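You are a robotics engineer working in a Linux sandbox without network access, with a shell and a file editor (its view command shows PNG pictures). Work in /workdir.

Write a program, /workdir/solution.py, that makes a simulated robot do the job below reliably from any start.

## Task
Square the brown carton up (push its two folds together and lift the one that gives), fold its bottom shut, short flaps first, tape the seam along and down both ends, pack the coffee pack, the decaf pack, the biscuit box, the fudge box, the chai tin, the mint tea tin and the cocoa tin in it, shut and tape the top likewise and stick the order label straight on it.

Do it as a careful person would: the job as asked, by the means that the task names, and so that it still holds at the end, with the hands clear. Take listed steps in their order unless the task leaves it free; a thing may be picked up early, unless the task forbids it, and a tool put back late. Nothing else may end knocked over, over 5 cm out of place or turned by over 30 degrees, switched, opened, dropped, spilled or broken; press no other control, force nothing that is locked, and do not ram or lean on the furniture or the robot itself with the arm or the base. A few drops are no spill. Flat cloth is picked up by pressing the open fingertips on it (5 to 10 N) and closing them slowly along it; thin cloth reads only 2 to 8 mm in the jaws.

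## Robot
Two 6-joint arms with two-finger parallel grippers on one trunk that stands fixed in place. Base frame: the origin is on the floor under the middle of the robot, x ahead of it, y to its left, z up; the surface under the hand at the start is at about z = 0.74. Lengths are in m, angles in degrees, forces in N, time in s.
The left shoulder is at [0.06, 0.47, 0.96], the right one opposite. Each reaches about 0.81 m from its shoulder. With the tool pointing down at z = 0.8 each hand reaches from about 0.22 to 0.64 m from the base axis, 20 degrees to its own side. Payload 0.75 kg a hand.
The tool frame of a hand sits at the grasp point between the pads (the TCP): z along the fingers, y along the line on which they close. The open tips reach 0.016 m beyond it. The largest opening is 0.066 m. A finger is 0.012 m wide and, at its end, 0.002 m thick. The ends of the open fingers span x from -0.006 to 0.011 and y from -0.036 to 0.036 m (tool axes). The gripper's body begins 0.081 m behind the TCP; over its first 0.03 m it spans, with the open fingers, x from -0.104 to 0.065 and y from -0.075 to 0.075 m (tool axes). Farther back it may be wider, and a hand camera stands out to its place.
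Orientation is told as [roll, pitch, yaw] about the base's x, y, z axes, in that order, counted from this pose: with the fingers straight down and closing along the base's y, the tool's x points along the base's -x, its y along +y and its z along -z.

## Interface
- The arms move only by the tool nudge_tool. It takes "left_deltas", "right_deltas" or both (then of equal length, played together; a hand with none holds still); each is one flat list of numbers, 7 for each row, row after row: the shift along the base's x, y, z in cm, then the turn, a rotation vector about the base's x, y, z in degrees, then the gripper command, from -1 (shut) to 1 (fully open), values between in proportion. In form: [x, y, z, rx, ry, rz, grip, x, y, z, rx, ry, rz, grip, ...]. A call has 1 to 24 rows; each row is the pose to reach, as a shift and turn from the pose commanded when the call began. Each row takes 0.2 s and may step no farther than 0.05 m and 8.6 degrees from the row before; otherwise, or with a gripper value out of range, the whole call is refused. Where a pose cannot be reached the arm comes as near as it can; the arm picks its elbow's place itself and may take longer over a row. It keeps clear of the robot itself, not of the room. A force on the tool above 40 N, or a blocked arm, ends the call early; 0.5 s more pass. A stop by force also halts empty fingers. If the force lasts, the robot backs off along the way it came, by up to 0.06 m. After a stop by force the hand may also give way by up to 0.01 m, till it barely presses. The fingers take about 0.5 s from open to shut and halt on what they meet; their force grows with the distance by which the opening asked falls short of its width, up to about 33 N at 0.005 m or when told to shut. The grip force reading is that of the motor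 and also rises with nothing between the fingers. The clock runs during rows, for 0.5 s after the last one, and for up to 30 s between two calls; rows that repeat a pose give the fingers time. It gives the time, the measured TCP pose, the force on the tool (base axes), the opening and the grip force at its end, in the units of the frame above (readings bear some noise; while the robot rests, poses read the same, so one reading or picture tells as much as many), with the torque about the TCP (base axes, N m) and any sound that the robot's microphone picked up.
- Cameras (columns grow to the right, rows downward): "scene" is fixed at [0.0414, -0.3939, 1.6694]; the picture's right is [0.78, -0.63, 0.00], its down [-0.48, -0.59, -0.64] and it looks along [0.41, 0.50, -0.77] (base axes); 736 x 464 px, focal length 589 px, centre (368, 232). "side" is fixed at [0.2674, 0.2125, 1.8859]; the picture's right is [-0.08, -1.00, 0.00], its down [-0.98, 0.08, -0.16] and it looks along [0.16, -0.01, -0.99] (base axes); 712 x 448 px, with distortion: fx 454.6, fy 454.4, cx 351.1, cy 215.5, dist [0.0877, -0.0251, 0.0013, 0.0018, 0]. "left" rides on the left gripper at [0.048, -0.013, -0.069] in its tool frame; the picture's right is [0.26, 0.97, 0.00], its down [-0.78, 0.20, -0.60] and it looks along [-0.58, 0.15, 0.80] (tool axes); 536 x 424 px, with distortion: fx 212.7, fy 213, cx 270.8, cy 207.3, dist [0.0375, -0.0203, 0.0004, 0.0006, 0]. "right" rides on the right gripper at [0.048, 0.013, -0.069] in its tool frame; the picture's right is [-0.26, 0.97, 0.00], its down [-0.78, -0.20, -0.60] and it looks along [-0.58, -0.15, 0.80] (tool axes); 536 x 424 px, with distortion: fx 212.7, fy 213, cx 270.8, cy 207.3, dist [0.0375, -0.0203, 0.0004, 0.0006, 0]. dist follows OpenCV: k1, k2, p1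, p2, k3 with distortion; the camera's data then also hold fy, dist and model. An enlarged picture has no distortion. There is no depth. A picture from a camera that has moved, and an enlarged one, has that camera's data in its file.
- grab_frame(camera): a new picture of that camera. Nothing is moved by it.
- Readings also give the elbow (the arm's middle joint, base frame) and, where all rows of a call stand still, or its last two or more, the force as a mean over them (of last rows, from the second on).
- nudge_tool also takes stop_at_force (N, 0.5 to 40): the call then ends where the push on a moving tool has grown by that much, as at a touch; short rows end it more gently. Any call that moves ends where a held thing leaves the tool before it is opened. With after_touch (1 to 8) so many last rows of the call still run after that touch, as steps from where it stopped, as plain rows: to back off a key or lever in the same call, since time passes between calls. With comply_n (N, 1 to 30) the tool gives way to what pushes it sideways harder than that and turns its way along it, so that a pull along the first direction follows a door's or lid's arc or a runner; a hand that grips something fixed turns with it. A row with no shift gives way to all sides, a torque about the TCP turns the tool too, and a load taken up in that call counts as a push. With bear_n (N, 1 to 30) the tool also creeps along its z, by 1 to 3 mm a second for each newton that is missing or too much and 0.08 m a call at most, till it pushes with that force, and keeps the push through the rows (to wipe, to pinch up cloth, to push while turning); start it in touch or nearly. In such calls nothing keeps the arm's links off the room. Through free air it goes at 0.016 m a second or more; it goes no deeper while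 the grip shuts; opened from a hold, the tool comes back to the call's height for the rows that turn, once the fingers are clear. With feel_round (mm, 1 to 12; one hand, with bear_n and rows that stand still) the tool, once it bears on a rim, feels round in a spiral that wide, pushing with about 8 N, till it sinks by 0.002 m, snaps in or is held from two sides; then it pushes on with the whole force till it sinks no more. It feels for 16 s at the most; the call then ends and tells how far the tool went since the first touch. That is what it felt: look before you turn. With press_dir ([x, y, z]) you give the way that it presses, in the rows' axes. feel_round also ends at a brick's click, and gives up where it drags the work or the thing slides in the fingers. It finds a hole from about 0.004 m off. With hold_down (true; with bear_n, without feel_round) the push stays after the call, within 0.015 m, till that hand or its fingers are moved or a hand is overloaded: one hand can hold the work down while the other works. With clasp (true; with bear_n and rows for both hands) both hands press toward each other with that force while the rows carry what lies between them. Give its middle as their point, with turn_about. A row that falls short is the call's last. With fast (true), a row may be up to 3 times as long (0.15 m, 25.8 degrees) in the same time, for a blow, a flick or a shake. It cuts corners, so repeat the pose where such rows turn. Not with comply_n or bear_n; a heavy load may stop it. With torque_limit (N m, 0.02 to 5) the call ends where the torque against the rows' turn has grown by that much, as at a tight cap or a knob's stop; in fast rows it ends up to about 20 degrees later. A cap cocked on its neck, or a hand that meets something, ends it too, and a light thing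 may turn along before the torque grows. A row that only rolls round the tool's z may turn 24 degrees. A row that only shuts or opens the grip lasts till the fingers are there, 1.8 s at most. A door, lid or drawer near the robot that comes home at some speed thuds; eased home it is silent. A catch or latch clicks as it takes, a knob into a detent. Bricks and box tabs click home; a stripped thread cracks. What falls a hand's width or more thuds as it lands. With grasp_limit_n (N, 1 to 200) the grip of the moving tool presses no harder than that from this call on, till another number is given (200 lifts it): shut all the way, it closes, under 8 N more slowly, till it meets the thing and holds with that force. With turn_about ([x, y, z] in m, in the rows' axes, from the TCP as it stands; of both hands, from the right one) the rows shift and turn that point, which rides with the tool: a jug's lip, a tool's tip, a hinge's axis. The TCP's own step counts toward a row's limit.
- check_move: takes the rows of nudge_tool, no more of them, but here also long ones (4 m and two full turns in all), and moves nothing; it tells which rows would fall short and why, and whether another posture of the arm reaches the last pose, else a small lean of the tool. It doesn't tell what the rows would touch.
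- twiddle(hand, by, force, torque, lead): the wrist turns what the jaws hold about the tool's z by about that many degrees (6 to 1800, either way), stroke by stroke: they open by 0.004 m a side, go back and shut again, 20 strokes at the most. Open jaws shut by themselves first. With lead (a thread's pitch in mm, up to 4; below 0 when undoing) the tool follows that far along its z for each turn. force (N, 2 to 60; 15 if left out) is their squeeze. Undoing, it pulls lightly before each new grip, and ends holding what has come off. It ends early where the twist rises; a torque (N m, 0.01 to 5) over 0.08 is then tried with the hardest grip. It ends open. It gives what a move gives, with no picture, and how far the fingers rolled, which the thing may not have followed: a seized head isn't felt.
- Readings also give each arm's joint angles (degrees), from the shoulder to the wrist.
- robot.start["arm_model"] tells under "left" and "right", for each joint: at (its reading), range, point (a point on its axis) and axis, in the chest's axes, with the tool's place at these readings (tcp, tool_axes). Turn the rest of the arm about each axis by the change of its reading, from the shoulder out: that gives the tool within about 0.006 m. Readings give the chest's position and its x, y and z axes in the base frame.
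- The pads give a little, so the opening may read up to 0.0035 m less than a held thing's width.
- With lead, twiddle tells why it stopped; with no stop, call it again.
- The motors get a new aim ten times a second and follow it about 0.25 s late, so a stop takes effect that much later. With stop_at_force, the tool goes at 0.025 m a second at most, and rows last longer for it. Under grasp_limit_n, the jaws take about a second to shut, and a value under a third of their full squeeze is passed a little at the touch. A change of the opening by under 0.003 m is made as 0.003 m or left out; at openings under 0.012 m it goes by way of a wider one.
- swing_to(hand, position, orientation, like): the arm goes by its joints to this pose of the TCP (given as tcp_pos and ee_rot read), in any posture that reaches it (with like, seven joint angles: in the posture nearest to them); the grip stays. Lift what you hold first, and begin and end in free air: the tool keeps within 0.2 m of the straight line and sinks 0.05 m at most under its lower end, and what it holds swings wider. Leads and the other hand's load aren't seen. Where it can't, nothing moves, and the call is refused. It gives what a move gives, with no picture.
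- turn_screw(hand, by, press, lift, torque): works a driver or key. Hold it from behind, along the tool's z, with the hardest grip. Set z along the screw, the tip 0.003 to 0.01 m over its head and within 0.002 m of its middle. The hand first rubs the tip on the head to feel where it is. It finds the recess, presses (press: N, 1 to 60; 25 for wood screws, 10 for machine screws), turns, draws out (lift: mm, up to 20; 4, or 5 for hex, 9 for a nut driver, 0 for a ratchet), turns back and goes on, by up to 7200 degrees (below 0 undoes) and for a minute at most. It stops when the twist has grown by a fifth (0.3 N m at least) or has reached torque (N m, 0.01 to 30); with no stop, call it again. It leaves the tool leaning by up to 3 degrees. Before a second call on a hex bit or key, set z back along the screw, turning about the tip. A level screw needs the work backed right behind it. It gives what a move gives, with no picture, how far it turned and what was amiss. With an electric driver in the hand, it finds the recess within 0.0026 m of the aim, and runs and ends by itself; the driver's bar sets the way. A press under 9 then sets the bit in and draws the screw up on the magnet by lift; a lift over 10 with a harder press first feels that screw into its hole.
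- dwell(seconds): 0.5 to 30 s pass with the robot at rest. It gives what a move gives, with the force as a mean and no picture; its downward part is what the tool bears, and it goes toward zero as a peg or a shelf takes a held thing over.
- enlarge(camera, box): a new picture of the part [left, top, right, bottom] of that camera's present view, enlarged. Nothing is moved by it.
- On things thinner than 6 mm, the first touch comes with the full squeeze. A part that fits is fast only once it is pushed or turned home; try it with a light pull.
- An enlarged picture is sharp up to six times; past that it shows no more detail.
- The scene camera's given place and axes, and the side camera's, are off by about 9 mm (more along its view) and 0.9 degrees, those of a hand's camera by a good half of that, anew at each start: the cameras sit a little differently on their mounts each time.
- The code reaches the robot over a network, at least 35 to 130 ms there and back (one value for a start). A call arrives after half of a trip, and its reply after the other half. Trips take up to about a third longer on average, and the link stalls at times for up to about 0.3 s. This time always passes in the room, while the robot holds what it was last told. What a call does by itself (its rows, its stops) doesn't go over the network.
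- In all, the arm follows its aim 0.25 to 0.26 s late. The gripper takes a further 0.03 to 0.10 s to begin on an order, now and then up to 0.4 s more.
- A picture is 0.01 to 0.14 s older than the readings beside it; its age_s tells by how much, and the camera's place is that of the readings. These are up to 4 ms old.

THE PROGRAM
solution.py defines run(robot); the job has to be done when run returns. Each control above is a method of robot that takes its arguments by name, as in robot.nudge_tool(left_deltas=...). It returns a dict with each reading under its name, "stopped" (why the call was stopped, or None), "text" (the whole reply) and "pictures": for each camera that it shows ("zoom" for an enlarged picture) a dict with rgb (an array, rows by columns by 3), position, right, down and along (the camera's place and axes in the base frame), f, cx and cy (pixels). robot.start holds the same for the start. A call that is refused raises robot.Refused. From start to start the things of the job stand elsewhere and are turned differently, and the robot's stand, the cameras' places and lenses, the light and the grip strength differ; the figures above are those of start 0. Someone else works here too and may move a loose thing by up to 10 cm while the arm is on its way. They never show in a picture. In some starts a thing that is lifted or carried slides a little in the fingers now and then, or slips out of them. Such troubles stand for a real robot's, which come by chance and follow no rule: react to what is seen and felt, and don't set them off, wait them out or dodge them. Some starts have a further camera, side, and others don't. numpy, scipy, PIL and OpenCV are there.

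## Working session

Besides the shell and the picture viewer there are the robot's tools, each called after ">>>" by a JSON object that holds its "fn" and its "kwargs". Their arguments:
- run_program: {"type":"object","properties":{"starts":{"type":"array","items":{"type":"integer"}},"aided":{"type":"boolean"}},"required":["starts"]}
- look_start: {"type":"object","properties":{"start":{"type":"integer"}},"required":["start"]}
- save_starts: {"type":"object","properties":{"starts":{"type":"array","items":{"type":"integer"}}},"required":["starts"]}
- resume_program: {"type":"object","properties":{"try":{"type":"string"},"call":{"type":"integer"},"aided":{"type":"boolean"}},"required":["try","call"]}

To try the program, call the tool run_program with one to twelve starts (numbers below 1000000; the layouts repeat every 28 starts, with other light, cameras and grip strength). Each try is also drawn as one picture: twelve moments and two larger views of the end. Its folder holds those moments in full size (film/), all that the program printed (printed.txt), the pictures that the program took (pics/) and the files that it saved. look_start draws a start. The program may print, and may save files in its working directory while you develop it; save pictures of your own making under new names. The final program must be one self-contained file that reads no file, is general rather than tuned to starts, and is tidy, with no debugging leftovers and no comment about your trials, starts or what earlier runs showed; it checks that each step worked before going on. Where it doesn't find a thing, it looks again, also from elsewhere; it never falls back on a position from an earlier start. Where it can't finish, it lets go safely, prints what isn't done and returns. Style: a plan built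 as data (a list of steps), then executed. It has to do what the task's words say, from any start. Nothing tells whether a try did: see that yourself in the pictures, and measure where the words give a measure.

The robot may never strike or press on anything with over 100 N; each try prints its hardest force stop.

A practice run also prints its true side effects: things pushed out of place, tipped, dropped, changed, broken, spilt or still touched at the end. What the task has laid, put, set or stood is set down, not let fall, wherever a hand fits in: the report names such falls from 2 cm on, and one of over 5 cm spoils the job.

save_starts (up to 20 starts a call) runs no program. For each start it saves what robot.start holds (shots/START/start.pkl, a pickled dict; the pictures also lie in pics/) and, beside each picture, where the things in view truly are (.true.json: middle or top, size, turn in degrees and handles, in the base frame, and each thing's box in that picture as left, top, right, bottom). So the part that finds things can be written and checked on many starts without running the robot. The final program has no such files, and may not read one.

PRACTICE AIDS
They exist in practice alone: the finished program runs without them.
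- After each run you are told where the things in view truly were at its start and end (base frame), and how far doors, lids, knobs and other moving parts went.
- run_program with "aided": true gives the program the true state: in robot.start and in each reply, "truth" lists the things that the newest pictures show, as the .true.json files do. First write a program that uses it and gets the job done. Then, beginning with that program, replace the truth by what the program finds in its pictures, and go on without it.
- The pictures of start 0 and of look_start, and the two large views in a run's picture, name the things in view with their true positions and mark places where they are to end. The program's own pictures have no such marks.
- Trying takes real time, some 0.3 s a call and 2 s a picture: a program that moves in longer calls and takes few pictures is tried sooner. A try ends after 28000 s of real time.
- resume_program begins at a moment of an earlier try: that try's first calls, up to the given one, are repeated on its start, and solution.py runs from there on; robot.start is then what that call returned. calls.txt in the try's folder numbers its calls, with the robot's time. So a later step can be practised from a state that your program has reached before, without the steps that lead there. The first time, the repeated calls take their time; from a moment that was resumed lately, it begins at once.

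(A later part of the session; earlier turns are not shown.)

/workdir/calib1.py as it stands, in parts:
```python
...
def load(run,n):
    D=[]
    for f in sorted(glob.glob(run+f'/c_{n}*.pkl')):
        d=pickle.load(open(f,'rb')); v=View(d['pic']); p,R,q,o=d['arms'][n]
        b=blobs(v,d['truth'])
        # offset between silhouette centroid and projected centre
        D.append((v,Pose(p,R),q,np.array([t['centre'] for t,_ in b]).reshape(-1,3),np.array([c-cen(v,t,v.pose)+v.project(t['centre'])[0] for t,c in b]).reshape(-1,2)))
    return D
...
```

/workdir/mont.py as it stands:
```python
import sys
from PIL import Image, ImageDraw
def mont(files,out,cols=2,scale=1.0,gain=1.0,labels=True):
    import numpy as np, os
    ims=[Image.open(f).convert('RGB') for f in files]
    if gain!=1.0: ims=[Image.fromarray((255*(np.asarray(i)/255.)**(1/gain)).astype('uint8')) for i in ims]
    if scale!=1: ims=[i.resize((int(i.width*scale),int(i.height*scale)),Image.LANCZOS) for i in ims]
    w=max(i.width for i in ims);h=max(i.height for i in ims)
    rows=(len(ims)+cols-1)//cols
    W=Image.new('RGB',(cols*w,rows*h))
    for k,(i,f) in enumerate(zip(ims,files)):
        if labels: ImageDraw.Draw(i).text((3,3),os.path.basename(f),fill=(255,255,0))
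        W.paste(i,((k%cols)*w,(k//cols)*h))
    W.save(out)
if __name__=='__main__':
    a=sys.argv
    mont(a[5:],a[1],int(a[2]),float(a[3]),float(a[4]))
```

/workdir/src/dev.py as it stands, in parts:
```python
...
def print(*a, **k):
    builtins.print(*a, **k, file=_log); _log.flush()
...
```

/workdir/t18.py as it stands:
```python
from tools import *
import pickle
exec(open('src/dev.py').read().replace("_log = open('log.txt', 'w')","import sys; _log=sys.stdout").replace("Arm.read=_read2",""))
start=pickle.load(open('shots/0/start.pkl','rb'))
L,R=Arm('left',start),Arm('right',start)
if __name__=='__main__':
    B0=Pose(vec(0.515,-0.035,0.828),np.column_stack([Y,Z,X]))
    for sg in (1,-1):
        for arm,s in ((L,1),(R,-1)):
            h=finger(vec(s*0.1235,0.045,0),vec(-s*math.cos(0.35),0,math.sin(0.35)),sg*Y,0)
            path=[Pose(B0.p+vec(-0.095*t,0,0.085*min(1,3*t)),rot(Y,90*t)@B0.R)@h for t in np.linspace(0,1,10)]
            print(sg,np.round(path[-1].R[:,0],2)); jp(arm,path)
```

View /workdir/v/a.png

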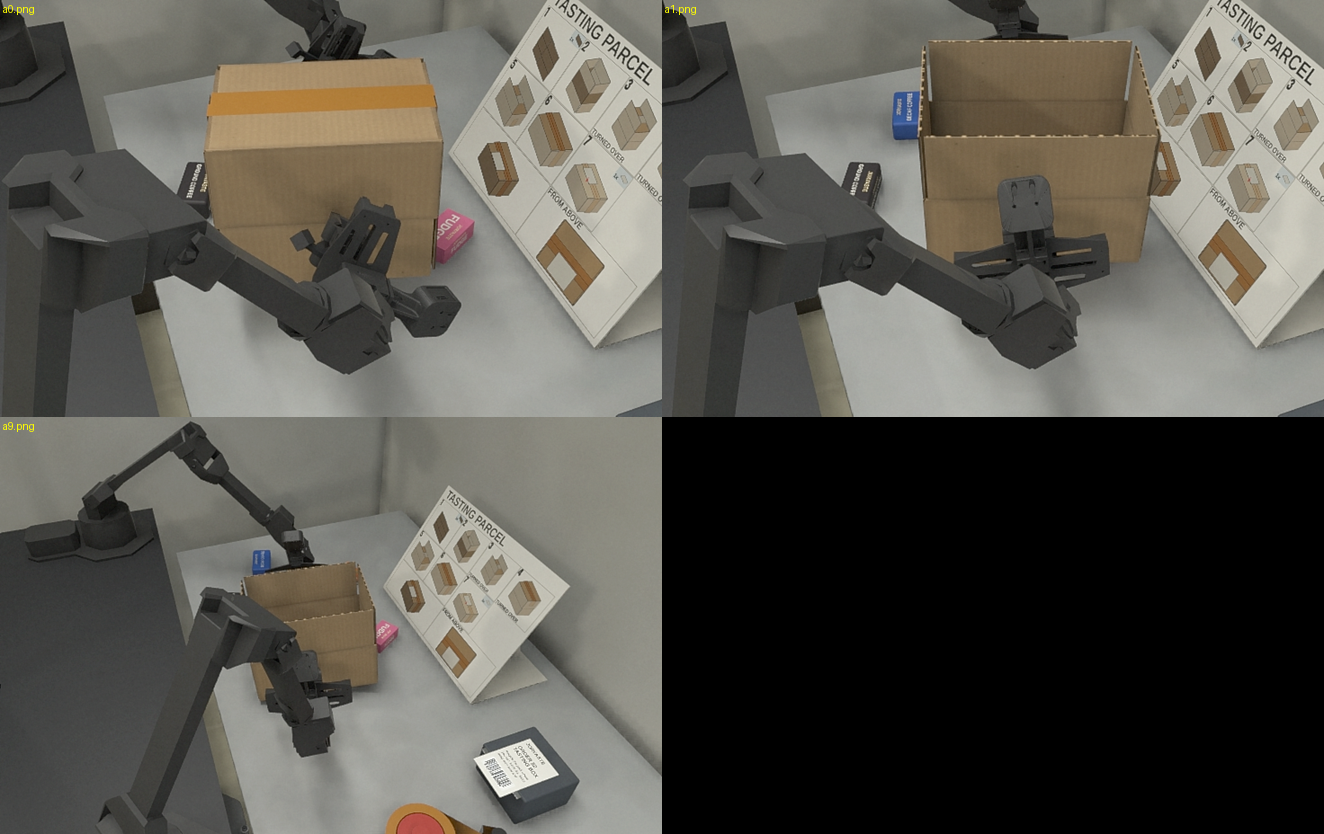

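```bash
cd /workdir; cat t21.py; cat > t24.py <<'EOF'
from t18 import *
import json,glob
import matplotlib
EOF
python3 -c "import matplotlib" ; ls shots; python3 - <<'EOF'
import json,glob,math
import numpy as np
for s in range(14):
    T={}
    for f in glob.glob(f'/workdir/shots/{s}/pics/*.true.json'):
        d=json.load(open(f)); d=d if isinstance(d,list) else d.get('things',d)
        for t in d: T[t['name']]=t
    out=[]
    for k in ('coffee pack','decaf pack','biscuit box','fudge box','chai tin','mint tea tin','cocoa tin'):
        if k not in T: out.append(k[:3]+' ?'); continue
        c=T[k]['centre']; dl=math.hypot(c[0]-0.06,c[1]-0.47); dr=math.hypot(c[0]-0.06,c[1]+0.47)
        sy=0.47 if dl<dr else -0.47
        rel=(T[k]['yaw']-math.degrees(math.atan2(c[1]-sy,c[0]-0.06))+90)%180-90
        out.append('%s(%d,%d)%s%d/%d'%(k[:3],c[0]*100,c[1]*100,'L' if dl<dr else 'R',100*min(dl,dr),rel))
    c=T['brown carton']; print(s,'F(%d,%d)%d'%(100*c['centre'][0],100*c['centre'][1],c['yaw']+90),' '.join(out))
EOF
```

```text
from t18 import *
import json
LAY={}
for s in range(14):
    try: T=json.load(open(glob.glob('shots/%d/pics/*side*.true.json'%s)[0] if glob.glob('shots/%d/pics/*side*.true.json'%s) else glob.glob('shots/%d/pics/*scene*.true.json'%s)[0]))
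    except Exception as e: print(s,e); continue
    D={}
    for f in glob.glob('shots/%d/pics/*.true.json'%s):
        T=json.load(open(f)); T=T['things'] if isinstance(T,dict) and 'things' in T else T
        D.update({t['name']:t for t in T})
    LAY[s]=D
if __name__=='__main__':
    for s,D in LAY.items():
        print(s,*[(k[:5],D[k]['centre'][:2],D[k]['yaw']) for k in D if k in('brown carton','order label') or 'gun' in k])
0
1
10
11
12
13
2
3
4
5
6
7
8
9
0 F(45,11)0 cof(34,40)L28/-52 dec(50,29)L47/-70 bis(61,31)L57/-34 fud(63,13)L66/85 cha(51,51)L46/9 min(34,50)L28/-39 coc(45,40)L40/13
1 F(40,3)12 cof(32,33)L30/26 dec(34,46)L28/-57 bis(49,28)L47/-60 fud(66,37)L61/-68 cha(64,27)L61/-52 min(44,46)L38/-17 coc(36,20)L39/55
2 F(43,-1)1 cof(41,18)L45/-38 dec(63,22)L62/-86 bis(52,22)L52/83 fud(63,37)L57/-58 cha(31,17)L38/39 min(36,36)L31/23 coc(47,33)L44/12
3 F(38,-4)-3 cof(33,19)L38/-38 dec(42,18)L45/-27 bis(51,17)L54/-56 fud(57,0)L69/-49 cha(58,35)L54/30 min(33,40)L27/-24 coc(50,29)L48/64
4 F(40,-8)0 cof(30,17)L38/-63 dec(42,33)L38/-85 bis(46,15)L51/62 fud(60,-4)R69/-6 cha(57,9)L63/19 min(50,24)L49/-46 coc(61,21)L61/38
5 F(40,2)22 cof(34,29)L33/15 dec(58,49)L52/71 bis(33,53)L28/-82 fud(47,24)L47/74 cha(31,38)L26/40 min(62,11)L66/-74 coc(42,41)L36/-34
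6 F(50,-3)0 cof(40,21)L42/58 dec(56,38)L50/57 bis(56,18)L57/-57 fud(66,15)L67/-68 cha(68,35)L63/79 min(44,36)L39/-43 coc(35,31)L33/85
7 F(43,7)4 cof(33,34)L30/-24 dec(61,33)L57/55 bis(63,46)L57/-8 fud(50,38)L45/45 cha(31,53)L26/-72 min(45,47)L39/81 coc(63,16)L65/34
8 F(36,6)3 cof(42,53)L36/66 dec(36,34)L32/-34 bis(61,39)L56/59 fud(47,35)L43/-51 cha(33,44)L27/2 min(64,12)L67/-22 coc(47,25)L46/15
9 F(41,1)-1 cof(32,22)L36/36 dec(41,21)L43/-53 bis(53,22)L53/-59 fud(47,34)L43/-71 cha(34,40)L29/81 min(65,36)L60/66 coc(56,36)L51/71
10 F(45,11)0 cof(31,31)L30/-22 dec(42,33)L39/-71 bis(67,22)L66/-67 fud(66,39)L60/18 cha(34,41)L28/-80 min(51,53)L45/56 coc(43,46)L37/65
11 F(45,-8)0 cof(47,33)L43/46 dec(34,33)L31/6 bis(66,-17)R67/-64 fud(67,13)L70/-71 cha(31,24)L33/32 min(38,20)L42/67 coc(54,8)L62/-53
12 F(40,-4)3 cof(38,14)L46/45 dec(41,26)L40/-32 bis(57,37)L52/5 fud(58,4)L67/-65 cha(29,34)L26/-2 min(55,26)L53/-74 coc(50,17)L52/19
13 F(45,1)0 cof(34,23)L36/-46 dec(42,23)L43/-58 bis(51,23)L51/-59 fud(61,25)L59/-87 cha(45,41)L39/-47 min(64,11)L68/-2 coc(32,32)L30/21Traceback (most recent call last):
  File "<string>", line 1, in <module>
    import matplotlib
ModuleNotFoundError: No module named 'matplotlib'
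```

```bash
cd /workdir; cat runs/065_start4/log.txt | cut -c1-200; sed -n '27,70p' runs/065_start4/calls.txt | cut -c1-40 | paste - - - -
```

```text
    B(399,-101,829) hd89.6 up(100,-1,0) phi91.9 res0.6 backB=0 backT=0 rightB=0 rightT=0
pinched t=50.0 | r s(-1,1,-3) p(275,-121,915) e(1,4,0) r0.4 F(0,-1,4) o2.5
  jp right (80,19,142,-125,79,73) (34,33,54,27,77,-59) min (34,-8,54,-125,27,-60) max (80,33,142,27,79,73) slack 5
up t=54.7 | r s(-1,1,-3) p(480,-76,1019) e(3,-1,-8) r1.8 F(-9,-6,-4) o2.5
    B(393,-50,888) hd89.3 up(3,1,-100) phi89.1 res0.5 backB=-2 leftB=0 leftT=0 rightB=0
down t=56.1 | r s(-1,1,-3) p(480,-73,1006) e(3,2,4) r2.6 F(8,4,10) o2.5
    B(392,-48,876) hd89.5 up(0,0,-100) phi88.8 res0.6 backB=0 leftB=0 leftT=0 rightB=0
[-0.91  0.01 -0.42]
  jp left (40,12,101,40,28,3) (57,37,71,-26,59,71) min (40,12,71,-26,28,3) max (57,37,101,40,59,71) slack 22
[-0.91  0.01 -0.42]
  jp right (25,3,114,56,36,-22) (48,23,95,-23,49,62) min (25,3,95,-23,32,-22) max (48,23,114,56,49,62) slack 24
40 t=70.1 | l s(2,0,1) p(434,49,978) e(2,0,-3) r0.3 F(-4,10,1) o0.0 | r s(0,0,2) p(430,-149,978) e(0,-3,-3) r0.3 F(-4,-8,1) o0.0
    B(390,-46,876) hd89.5 up(0,0,-100) phi88.7 res0.3 backB=0 leftB=42 rightB=42
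90 t=71.9 | l s(2,0,1) p(434,27,935) e(3,5,-6) r0.8 F(-3,6,3) o0.0 | r s(0,0,2) p(431,-128,935) e(2,-8,-6) r1.0 F(-5,-6,4) o0.0
    B(391,-46,876) hd89.5 up(0,0,-100) phi88.7 res0.3 backB=0 leftB=98 rightB=101
120 t=73.6 | l s(2,0,1) p(436,34,909) e(6,8,-6) r1.3 F(-4,6,3) o0.0 | r s(0,0,2) p(431,-133,909) e(2,-10,-5) r1.1 F(-5,-3,3) o0.0
    B(393,-46,876) hd89.5 up(0,0,-100) phi88.7 res0.3 backB=0 leftB=131 rightB=133
150 t=75.1 | l s(2,0,1) p(437,47,894) e(6,4,1) r0.7 F(-4,1,4) o0.0 | r s(0,0,2) p(431,-144,896) e(2,-4,3) r0.7 F(-4,1,7) o0.0
    B(392,-47,876) hd89.8 up(0,0,-100) phi88.8 res0.7 leftB=154 rightB=153 rightT=0
held t=84.4 | l s(2,0,1) p(437,47,894) e(7,4,1) r0.9 F(-3,0,5) o0.0 | r s(0,0,2) p(431,-144,896) e(2,-4,3) r1.0 F(-2,3,8) o0.0
105 t=86.0 | l s(2,0,1) p(432,26,921) e(1,4,-7) r1.5 F(7,-9,0) o0.0 | r s(0,0,2) p(428,-123,922) e(-1,-4,-5) r1.1 F(6,7,-1) o0.0
    B(389,-46,876) hd90.0 up(0,0,-100) phi88.8 res0.5 backB=0 leftB=115 rightB=115
75 t=87.2 | l s(2,0,1) p(434,29,952) e(3,3,-3) r0.6 F(6,-7,0) o0.0 | r s(0,0,2) p(431,-126,953) e(1,-3,-2) r0.6 F(6,6,-1) o0.0
    B(389,-46,876) hd90.0 up(0,0,-100) phi88.8 res0.3 backB=0 leftB=94 rightB=93
    B(389,-46,876) hd90.0 up(0,0,-100) phi88.8 res0.3 backB=0 frontB=0 leftB=94 rightB=93
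    B(389,-46,876) hd90.0 up(0,0,-100) phi88.8 res0.3 backB=0 frontB=0 leftB=94 rightB=93
    B(389,-46,876) hd90.0 up(0,0,-100) phi88.8 res0.3 backB=0 frontB=0 leftB=94 rightB=93
27 38.5 s enlarge	28 38.6 s grab_frame	29 38.8 s grab_frame	30 42.9 s nudge_tool
31 46.5 s nudge_tool	32 47.3 s nudge_tool	33 48.6 s nudge_tool	34 50.0 s nudge_tool
35 54.7 s nudge_tool	36 54.8 s grab_frame	37 56.1 s nudge_tool	38 58.4 s nudge_tool
39 59.4 s nudge_tool	40 59.5 s grab_frame	41 63.7 s nudge_tool	42 65.8 s nudge_tool
43 66.7 s nudge_tool	44 67.6 s nudge_tool	45 68.4 s nudge_tool	46 70.1 s nudge_tool
47 70.2 s grab_frame	48 71.9 s nudge_tool	49 72.1 s grab_frame	50 73.6 s nudge_tool
51 73.7 s grab_frame	52 75.1 s nudge_tool	53 75.2 s grab_frame	54 75.4 s grab_frame
55 75.6 s enlarge	56 84.4 s dwell	57 86.0 s nudge_tool	58 86.2 s grab_frame
59 87.2 s nudge_tool	60 87.4 s grab_frame	61 88.9 s nudge_tool	62 89.0 s grab_frame
63 89.2 s enlarge	64 100.1 s dwell	65 100.2 s grab_frame	66 110.9 s dwell
67 111.0 s grab_frame			
```

```bash
cd /workdir; ls; wc -l src/*.py; cat build.sh show.sh
```

```text
__pycache__
build.sh
cal
calib1.py
mont.py
pics
runs
shots
show.sh
solution.py
src
start0
states
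t1.py
t10.py
t11.py
t12.py
t13.py
t14.py
t15.py
t16.py
t17.py
t18.py
t19.py
t2.py
t20.py
t21.py
t22.py
t23.py
t24.py
t3.py
t4.py
t5.py
t6.py
t7.py
t8.py
t9.py
tools.py
truecal.pkl
v
   83 src/calib.py
  204 src/core.py
  139 src/dev.py
    5 src/exp.py
   23 src/exp_clasp.py
   17 src/exp_fold.py
    9 src/exp_gun1.py
   25 src/exp_old.py
   25 src/exp_square.py
   42 src/exp_stand.py
  115 src/exp_steps.py
   33 src/exp_straddle.py
   16 src/exp_tape2.py
   77 src/exp_tmp.py
  143 src/rig.py
  298 src/see.py
 1254 total
#!/bin/bash
# build.sh file... : concatenates src files into solution.py
cd /workdir; for f in "$@"; do cat src/$f.py; echo; echo; done > solution.py; python3 -m py_compile solution.py
#!/bin/bash
# show.sh glob cols scale : log of the last run and a montage
cd /workdir; R=$(ls -d runs/* | sort -t/ -k2 -n | tail -1); echo $R; cat $R/log.txt | cut -c1-330 | tail -${4:-60}; [ -n "$1" ] && python3 mont.py v/a.png ${2:-3} ${3:-0.7} 1.3 $(cd $R; for f in $1.png; do echo $R/$f; done)
echo "last call: $(tail -1 $R/calls.txt | cut -c1-60)"
```

```bash
cd /workdir; cat src/core.py src/rig.py
```

```text
import math
import numpy as np
import cv2
from scipy.spatial.transform import Rotation
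from scipy.spatial import ConvexHull

# ---------------------------------------------------------------- geometry

X, Y, Z = np.eye(3)
DOWN = np.diag([-1.0, 1.0, -1.0])


def vec(*a):
    return np.array(a, float)


def unit(v):
    v = np.asarray(v, float)
    return v / np.linalg.norm(v)


def norm(v):
    return float(np.linalg.norm(v))


def from_turn(v):
    """The rotation of a rotation vector in degrees."""
    return cv2.Rodrigues(np.radians(v))[0]


def rot(axis, deg):
    return from_turn(unit(axis) * deg)


def turn_of(R):
    """The rotation vector of a rotation, in degrees."""
    return np.degrees(Rotation.from_matrix(R).as_rotvec())


def heading(deg):
    return vec(math.cos(math.radians(deg)), math.sin(math.radians(deg)), 0.0)


def wrap(deg, period=360.0):
    return (deg + period / 2) % period - period / 2


class Pose:
    """A rigid transform: a point and three axes (the columns of R)."""

    def __init__(self, p=(0, 0, 0), R=None):
        self.p = np.array(p, float)
        self.R = np.eye(3) if R is None else np.array(R, float)

    def __matmul__(self, other):
        if isinstance(other, Pose):
            return Pose(self.p + self.R @ other.p, self.R @ other.R)
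        return np.asarray(other, float) @ self.R.T + self.p

    def inv(self):
        return Pose(-self.R.T @ self.p, self.R.T)

    def shifted(self, d):
        return Pose(self.p + d, self.R)

    def turned(self, axis, deg, about=None):
        about = self.p if about is None else about
        Q = rot(axis, deg)
        return Pose(about + Q @ (self.p - about), Q @ self.R)

    def toward(self, other, t):
        return Pose(self.p + t * (other.p - self.p), from_turn(t * turn_of(other.R @ self.R.T)) @ self.R)

    def gap(self, other):
        return norm(other.p - self.p), norm(turn_of(other.R @ self.R.T))


def tool_axes(along, closing):
    """Tool axes with the fingers along one direction, closing as near as can be along another."""
    z = unit(along)
    y = unit(closing - z * np.dot(closing, z))
    return np.column_stack([np.cross(y, z), y, z])


# ---------------------------------------------------------------- arms

UPPER_ARM, UPPER_BEND, FOREARM, HAND = 0.3059, 11.31, 0.300, 0.200
JOINT_DRAG = vec(0.13, 0.62, 0.40, 0.28, 0.18, 0.22)  # degrees by which friction holds each joint back
JOINT_STIFFNESS = vec(1.25, 5.5, 4.8, 1.0, 2.1, 0.8)  # N m for each degree
# the corners of the hand's rail, its two cameras and its motor, in tool axes
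HAND_HULL = np.array([[x, y, z] for x in (-0.02, 0.02) for y in (-0.075, -0.04, 0.04, 0.075) for z in (-0.081, -0.111)]
                     + [[0.065, y, z] for y in (-0.025, 0.025) for z in (-0.06, -0.095)]
                     + [[x, y, z] for x in (-0.104, -0.065) for y in (-0.025, 0.025) for z in (-0.095, -0.145)]
                     + [[x, y, z] for x in (-0.035, 0.035) for y in (-0.035, 0.035) for z in (-0.14, -0.19, -0.235)])
# balls (x, y, z, radius) that cover one finger, counted from its pad, and the rest of the hand, in tool axes
FINGER_BALLS = np.array([[0.0025, 0.001, 0.011, 0.006], [0.002, 0.006, -0.012, 0.010], [0, 0.011, -0.036, 0.014], [0, 0.015, -0.06, 0.019]])
HAND_BALLS = np.array([[0, y, -0.098, 0.026] for y in (-0.055, -0.02, 0.02, 0.055)]
                      + [[0.045, 0, -0.078, 0.028], [-0.082, 0, -0.12, 0.035], [-0.045, 0, -0.11, 0.02],
                         [0, 0, -0.14, 0.042], [0, 0, -0.19, 0.045], [0, 0, -0.22, 0.048]])
BEAM_FRONT, BEAM_TOP = 0.16, 0.85  # the beam that carries the arms
JOINT_RANGE = np.array([[-175, 175], [-104, 70], [2, 178], [-175, 175], [-105, 126], [-175, 175]], float)


class Arm:
    """One arm: its kinematics, its last reading and the pose that it is told to hold."""

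    def __init__(self, name, start):
        self.name = name
        self.side = 1.0 if name == "left" else -1.0
        self.shoulder = np.array(start["arm_model"][name]["point"][1]) + start["chest position"]
        self.offsets, self.lens = np.zeros(6), Pose()
        self.read(start)
        self.aim, self.sent = self.pose, self.told
        self.sag, self.sense, self.load = np.zeros(6), np.zeros(6), np.zeros(3)
        self.grip = 1.0 if self.opening > 0.06 else -1.0
        self.carry()

    def carry(self, balls=np.zeros((0, 4)), weight=0.0, centre=np.zeros(3), contact=np.zeros(3)):
        """Notes what the hand holds: its shape, its weight and centre, and the point that it pushes with, in tool axes."""
        self.carried, self.weight, self.centre, self.contact = balls, weight, centre, contact

    def read(self, reply):
        get = lambda key: reply[self.name + "_" + key]
        self.told = Pose(get("tcp_pos"), Rotation.from_euler("xyz", get("ee_rot"), degrees=True).as_matrix() @ DOWN)
        self.joints = np.delete(np.array(get("joint angles"), float), 2)
        self.pose = self.correction(self.joints) @ self.told
        self.force = np.array(get("force"), float)
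        self.torque = np.array(get("ft_torque"), float)
        self.opening = get("opening")

    def correction(self, q):
        """What the joints' offsets do to the tool's pose in this posture."""
        return self.chain(q + self.offsets)[2] @ self.chain(q)[2].inv()

    def posture(self, pose, near):
        """The joint readings, nearest to the given ones, at which the tool truly has this pose."""
        q = min(self.postures(pose)[0], key=lambda q: np.abs(wrap(q - near)).sum())
        return q - self.offsets

    def give(self, q, force):
        """By how much the joints give way when the tool pushes with a force and bears what it carries."""
        if not (force.any() or self.weight):
            return np.zeros(6)
        work = lambda tool: (tool @ self.contact) @ force + (tool @ self.centre)[2] * self.weight
        at = work(self.chain(q)[2])
        return vec(*[work(self.chain(q + step)[2]) - at for step in np.degrees(1e-4) * np.eye(6)]) / 1e-4 / JOINT_STIFFNESS

    def order(self, pose, force, before):
        """The pose to command, so that the tool truly gets to this one and pushes there with a force, and its posture."""
        q = self.posture(pose, before)
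        self.sense = np.clip(self.sense + wrap(q - before) / 0.1, -1, 1)
        lead = self.chain(q + JOINT_DRAG * self.sense + self.give(q, force))[2] @ self.chain(q + self.offsets)[2].inv()
        order = lead @ pose
        return Pose(order.p + self.sag[:3], from_turn(self.sag[3:]) @ order.R), q

    def learn_sag(self):
        """Takes what a free move fell short by as the arm's sag."""
        miss = np.r_[self.aim.p - self.pose.p, turn_of(self.aim.R @ self.pose.R.T)]
        most = vec(0.012, 0.012, 0.03, 6, 6, 6)
        self.sag = np.clip(self.sag + 0.8 * miss, -most, most)

    def slack(self, pose):
        """How many degrees (or thrice as many millimetres) the arm has to spare at this pose; below 0 it can't take it."""
        (q, _), span = self.postures(pose)
        hull = pose @ HAND_HULL
        beam = np.maximum(hull[:, 0] - BEAM_FRONT, hull[:, 2] - BEAM_TOP).min()
        return min((q - JOINT_RANGE[:, 0]).min(), (JOINT_RANGE[:, 1] - q).min(), q[4] - 8,
                   (UPPER_ARM + FOREARM - 0.008 - span) / 0.003, beam / 0.003)

    def chain(self, q):
        """The elbow, the wrist and the tool pose at these joint angles."""
        base = rot(Z, -self.side * q[0])
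        elbow = self.shoulder + base @ rot(Y, q[1] + UPPER_BEND) @ Z * UPPER_ARM
        fore = base @ rot(Y, q[1] + q[2])
        wrist = elbow + fore @ Z * FOREARM
        R = fore @ rot(Z, -self.side * q[3]) @ rot(Y, q[4]) @ rot(Z, -self.side * q[5])
        return elbow, wrist, Pose(wrist + R @ Z * HAND, R)

    def balls(self, q, opening):
        """Balls that cover the arm at these joint angles, and what it carries."""
        elbow, wrist, tool = self.chain(q)
        finger = FINGER_BALLS + vec(0, opening / 2, 0, 0)
        hand = np.vstack([finger, finger * vec(1, -1, 1, 1), HAND_BALLS, self.carried])
        share = np.linspace(0.2, 1, 5)[:, None]
        links = np.vstack([self.shoulder + share * (elbow - self.shoulder), wrist + share * (elbow - wrist)])
        return np.vstack([tool @ hand[:, :3], links]), np.r_[hand[:, 3], np.full(len(links), 0.045)]

    def postures(self, pose):
        """The two sets of joint angles (elbow up) that give a tool pose, and how far the wrist is stretched out."""
        w = pose.p - pose.R[:, 2] * HAND - self.shoulder
        span = norm(w)
        d = min(max(span, 0.05), UPPER_ARM + FOREARM - 1e-6)
        yaw = math.degrees(math.atan2(w[1], w[0]))
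        lean = math.degrees(math.atan2(math.hypot(w[0], w[1]), w[2]))
        inner = math.degrees(math.acos((UPPER_ARM ** 2 + d * d - FOREARM ** 2) / (2 * UPPER_ARM * d)))
        bend = math.degrees(math.acos((d * d - UPPER_ARM ** 2 - FOREARM ** 2) / (2 * UPPER_ARM * FOREARM)))
        q1, q2 = lean - inner - UPPER_BEND, bend + UPPER_BEND
        M = (rot(Z, yaw) @ rot(Y, q1 + q2)).T @ pose.R
        b = math.degrees(math.acos(min(1.0, max(-1.0, M[2, 2]))))
        a = math.degrees(math.atan2(M[1, 2], M[0, 2]))
        c = math.degrees(math.atan2(M[2, 1], -M[2, 0]))
        s = -self.side
        return [vec(s * yaw, q1, q2, wrap(s * a), b, wrap(s * c)),
                vec(s * yaw, q1, q2, wrap(s * a + 180), -b, wrap(s * c + 180))], span
# ---------------------------------------------------------------- moving

ROW_TIME, MOST_ROWS, ROW_LIMIT = 0.2, 24, vec(0.049, 8.5)
JOINT_SWEEP = vec(1, 1, 1, 0.6, 0.6, 0.55)  # how much each joint moves the hand, by comparison
EASY_RANGE = np.array([[-90, 110], [-60, 62], [25, 160], [-165, 165], [15, 118], [-168, 168]], float)


class Failed(Exception):
    """A step can't be done."""


class Rig:
    """Moves the two arms along paths of absolute poses."""

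    def __init__(self, robot):
        self.robot = robot
        self.left, self.right = Arm("left", robot.start), Arm("right", robot.start)
        self.arms = [self.left, self.right]
        self.reply = robot.start
        self.obstacles = list

    def take(self, reply):
        self.reply = reply
        for arm in self.arms:
            arm.read(reply)
        stopped = reply.get("stopped") or ("out of reach" if "out of reach" in reply["text"] else None)
        if stopped:
            for arm in self.arms:
                arm.aim, arm.sent, arm.sense, arm.load = arm.pose, arm.told, np.zeros(6), np.zeros(3)
        return stopped

    def play(self, rows, touching=(), **options):
        """Plays {arm: [(pose, grip, force), ...]}, all of one length; gives the reason if it was stopped."""
        orders = {}
        for arm, own in rows.items():
            q, orders[arm] = arm.posture(arm.aim if arm in touching else arm.pose, arm.joints), [arm.sent]
            for pose, _, force in own:
                order, q = arm.order(pose, force, q)
                orders[arm].append(order)
        steps = []
        for k in range(len(own)):
            n = math.ceil(max((np.array(o[k].gap(o[k + 1])) / ROW_LIMIT).max() for o in orders.values()) + 1e-9)
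            steps += [(k, (i + 1) / n) for i in range(n)]
        size = math.ceil(len(steps) / math.ceil(len(steps) / MOST_ROWS))
        for first in range(0, len(steps), size):
            args = dict(options)
            for arm, own in rows.items():
                numbers = args[arm.name + "_deltas"] = []
                for k, share in steps[first:first + size]:
                    order = orders[arm][k].toward(orders[arm][k + 1], share)
                    numbers += map(float, [*(100 * (order.p - arm.sent.p)), *turn_of(order.R @ arm.sent.R.T), own[k][1]])
                arm.sent, (arm.aim, arm.grip, arm.load) = order, own[k]
            stopped = self.take(self.robot.nudge_tool(**args))
            if stopped:
                return stopped
        for arm in rows:
            if arm not in touching:
                arm.learn_sag()
        return None

    def follow(self, paths, speed=0.2, spin=40.0, grips=None, loads=None, hold=0, **options):
        """Moves arms in step through {arm: [pose, ...]}, at so many m/s and degrees/s at most.

        `loads` gives the force with which an arm is to push, for all of its poses or for each; the others let up.
        """
        rows = {arm: [] for arm in paths}
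        legs = max(len(p) for p in paths.values())
        filled = lambda first, rest: [first] + list(rest) + [rest[-1]] * (legs - len(rest))
        way = {arm: filled(arm.aim, p) for arm, p in paths.items()}
        load = {arm: filled(arm.load, np.atleast_2d((loads or {}).get(arm, np.zeros(3)))) for arm in paths}
        for k in range(legs):
            gaps = np.array([[*way[arm][k].gap(way[arm][k + 1]), norm(load[arm][k + 1] - load[arm][k])] for arm in paths])
            n = max(1, math.ceil((gaps / vec(speed, spin, 15.0)).max() / ROW_TIME - 1e-6))
            for arm in paths:
                grip = (grips or {}).get(arm, arm.grip)
                rows[arm] += [(way[arm][k].toward(way[arm][k + 1], t), grip, (1 - t) * load[arm][k] + t * load[arm][k + 1])
                              for t in np.arange(1, n + 1) / n]
        for r in rows.values():
            r += [r[-1]] * hold
        return self.play(rows, **options)

    def move(self, arm, *poses, grip=None, load=None, **options):
        return self.follow({arm: poses}, grips={} if grip is None else {arm: grip}, loads={} if load is None else {arm: load}, **options)

    def push(self, arm, *poses, speed=0.05, **options):
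        """A move in touch with something."""
        return self.move(arm, *poses, speed=speed, touching=[arm], **options)

    def settle(self, *arms, within=0.0015):
        """Trims free arms onto their aims."""
        for _ in range(3):
            off = [arm for arm in arms if norm(arm.aim.p - arm.pose.p) > within]
            if not off or self.follow({arm: [arm.aim] for arm in off}):
                break

    def clearance(self, arm, opening):
        """A function that gives the free room round an arm at some joint angles."""
        other = self.arms[arm is self.left]
        others, radii = other.balls(other.joints + other.offsets, other.opening)
        blocks = self.obstacles()
        at, axes, half = (np.array(part) for part in zip(*[(pose.p, pose.R, np.array(size) / 2) for pose, size in blocks]))

        def room(q):
            points, own = arm.balls(q, opening)
            beyond = np.abs((points - at[:, None]) @ axes) - half[:, None]
            apart = np.linalg.norm(np.maximum(beyond, 0), axis=2) + np.minimum(beyond.max(2), 0)
            between = np.linalg.norm(points - others[:, None], axis=2) - radii[:, None] - 0.01
            return (np.vstack([apart, between]) - own).min()
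        return room

    def route(self, arm, pose, opening, margin=0.025):
        """Poses along a free way to a pose, straight in the joint angles but for a detour or two; nothing if there is none."""
        room = self.clearance(arm, opening)
        first, last = arm.posture(arm.aim, arm.joints) + arm.offsets, arm.postures(pose)[0][0]
        ends = [(q, room(q) - 0.002) for q in (first, last)]
        steps = lambda a, b, size: np.linspace(a, b, 1 + math.ceil(np.abs((b - a) * JOINT_SWEEP).max() / size + 1e-6))[1:]
        needed = lambda q: min(margin, *[spare + 0.0008 * max(0, np.abs((q - end) * JOINT_SWEEP).max() - 3) for end, spare in ends])
        free = lambda a, b: all(room(q) > needed(q) for size in (12, 2.5) for q in steps(a, b, size))
        length = lambda way: np.linalg.norm(np.diff(way, axis=0) * JOINT_SWEEP, axis=1).sum()
        dice = np.random.default_rng(0)
        detour = lambda t, spread: np.clip(first + t * (last - first) + dice.normal(0, spread, 6) * vec(1, 1, 1, 1.3, 1.3, 2), *EASY_RANGE.T)
        ways = [[first, last]] + sorted(([first, detour(dice.random(), dice.uniform(5, 30)), last] for _ in range(300)), key=length)
        ways += sorted(([first, detour(0.1, 20), detour(0.9, 20), last] for _ in range(600)), key=length)
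        for way in ways:
            if all(room(q) > margin for q in way[1:-1]) and all(free(a, b) for a, b in zip(way, way[1:])):
                return [arm.chain(q)[2] for a, b in zip(way, way[1:]) for q in steps(a, b, 4)][:-1] + [pose]
        return None

    def travel(self, arm, pose, *further, grip=None, **options):
        """Takes an arm clear of everything to a pose, and straight on through further ones."""
        way = self.route(arm, pose, max(arm.opening, 0.033 * (1 + (-1 if grip is None else grip))))
        if way is None:
            raise Failed("the %s hand has no free way" % arm.name)
        return self.move(arm, *way, *further, grip=grip, **options)

    def look(self, camera):
        self.shot = self.robot.grab_frame(camera=camera)
        arm = next((arm for arm in self.arms if arm.name == camera), None)
        view = View(self.shot["pictures"][camera], arm)
        if hasattr(arm, "grey"):
            view.balance(arm.grey)
            view.clear = arm.clear
        return view
```

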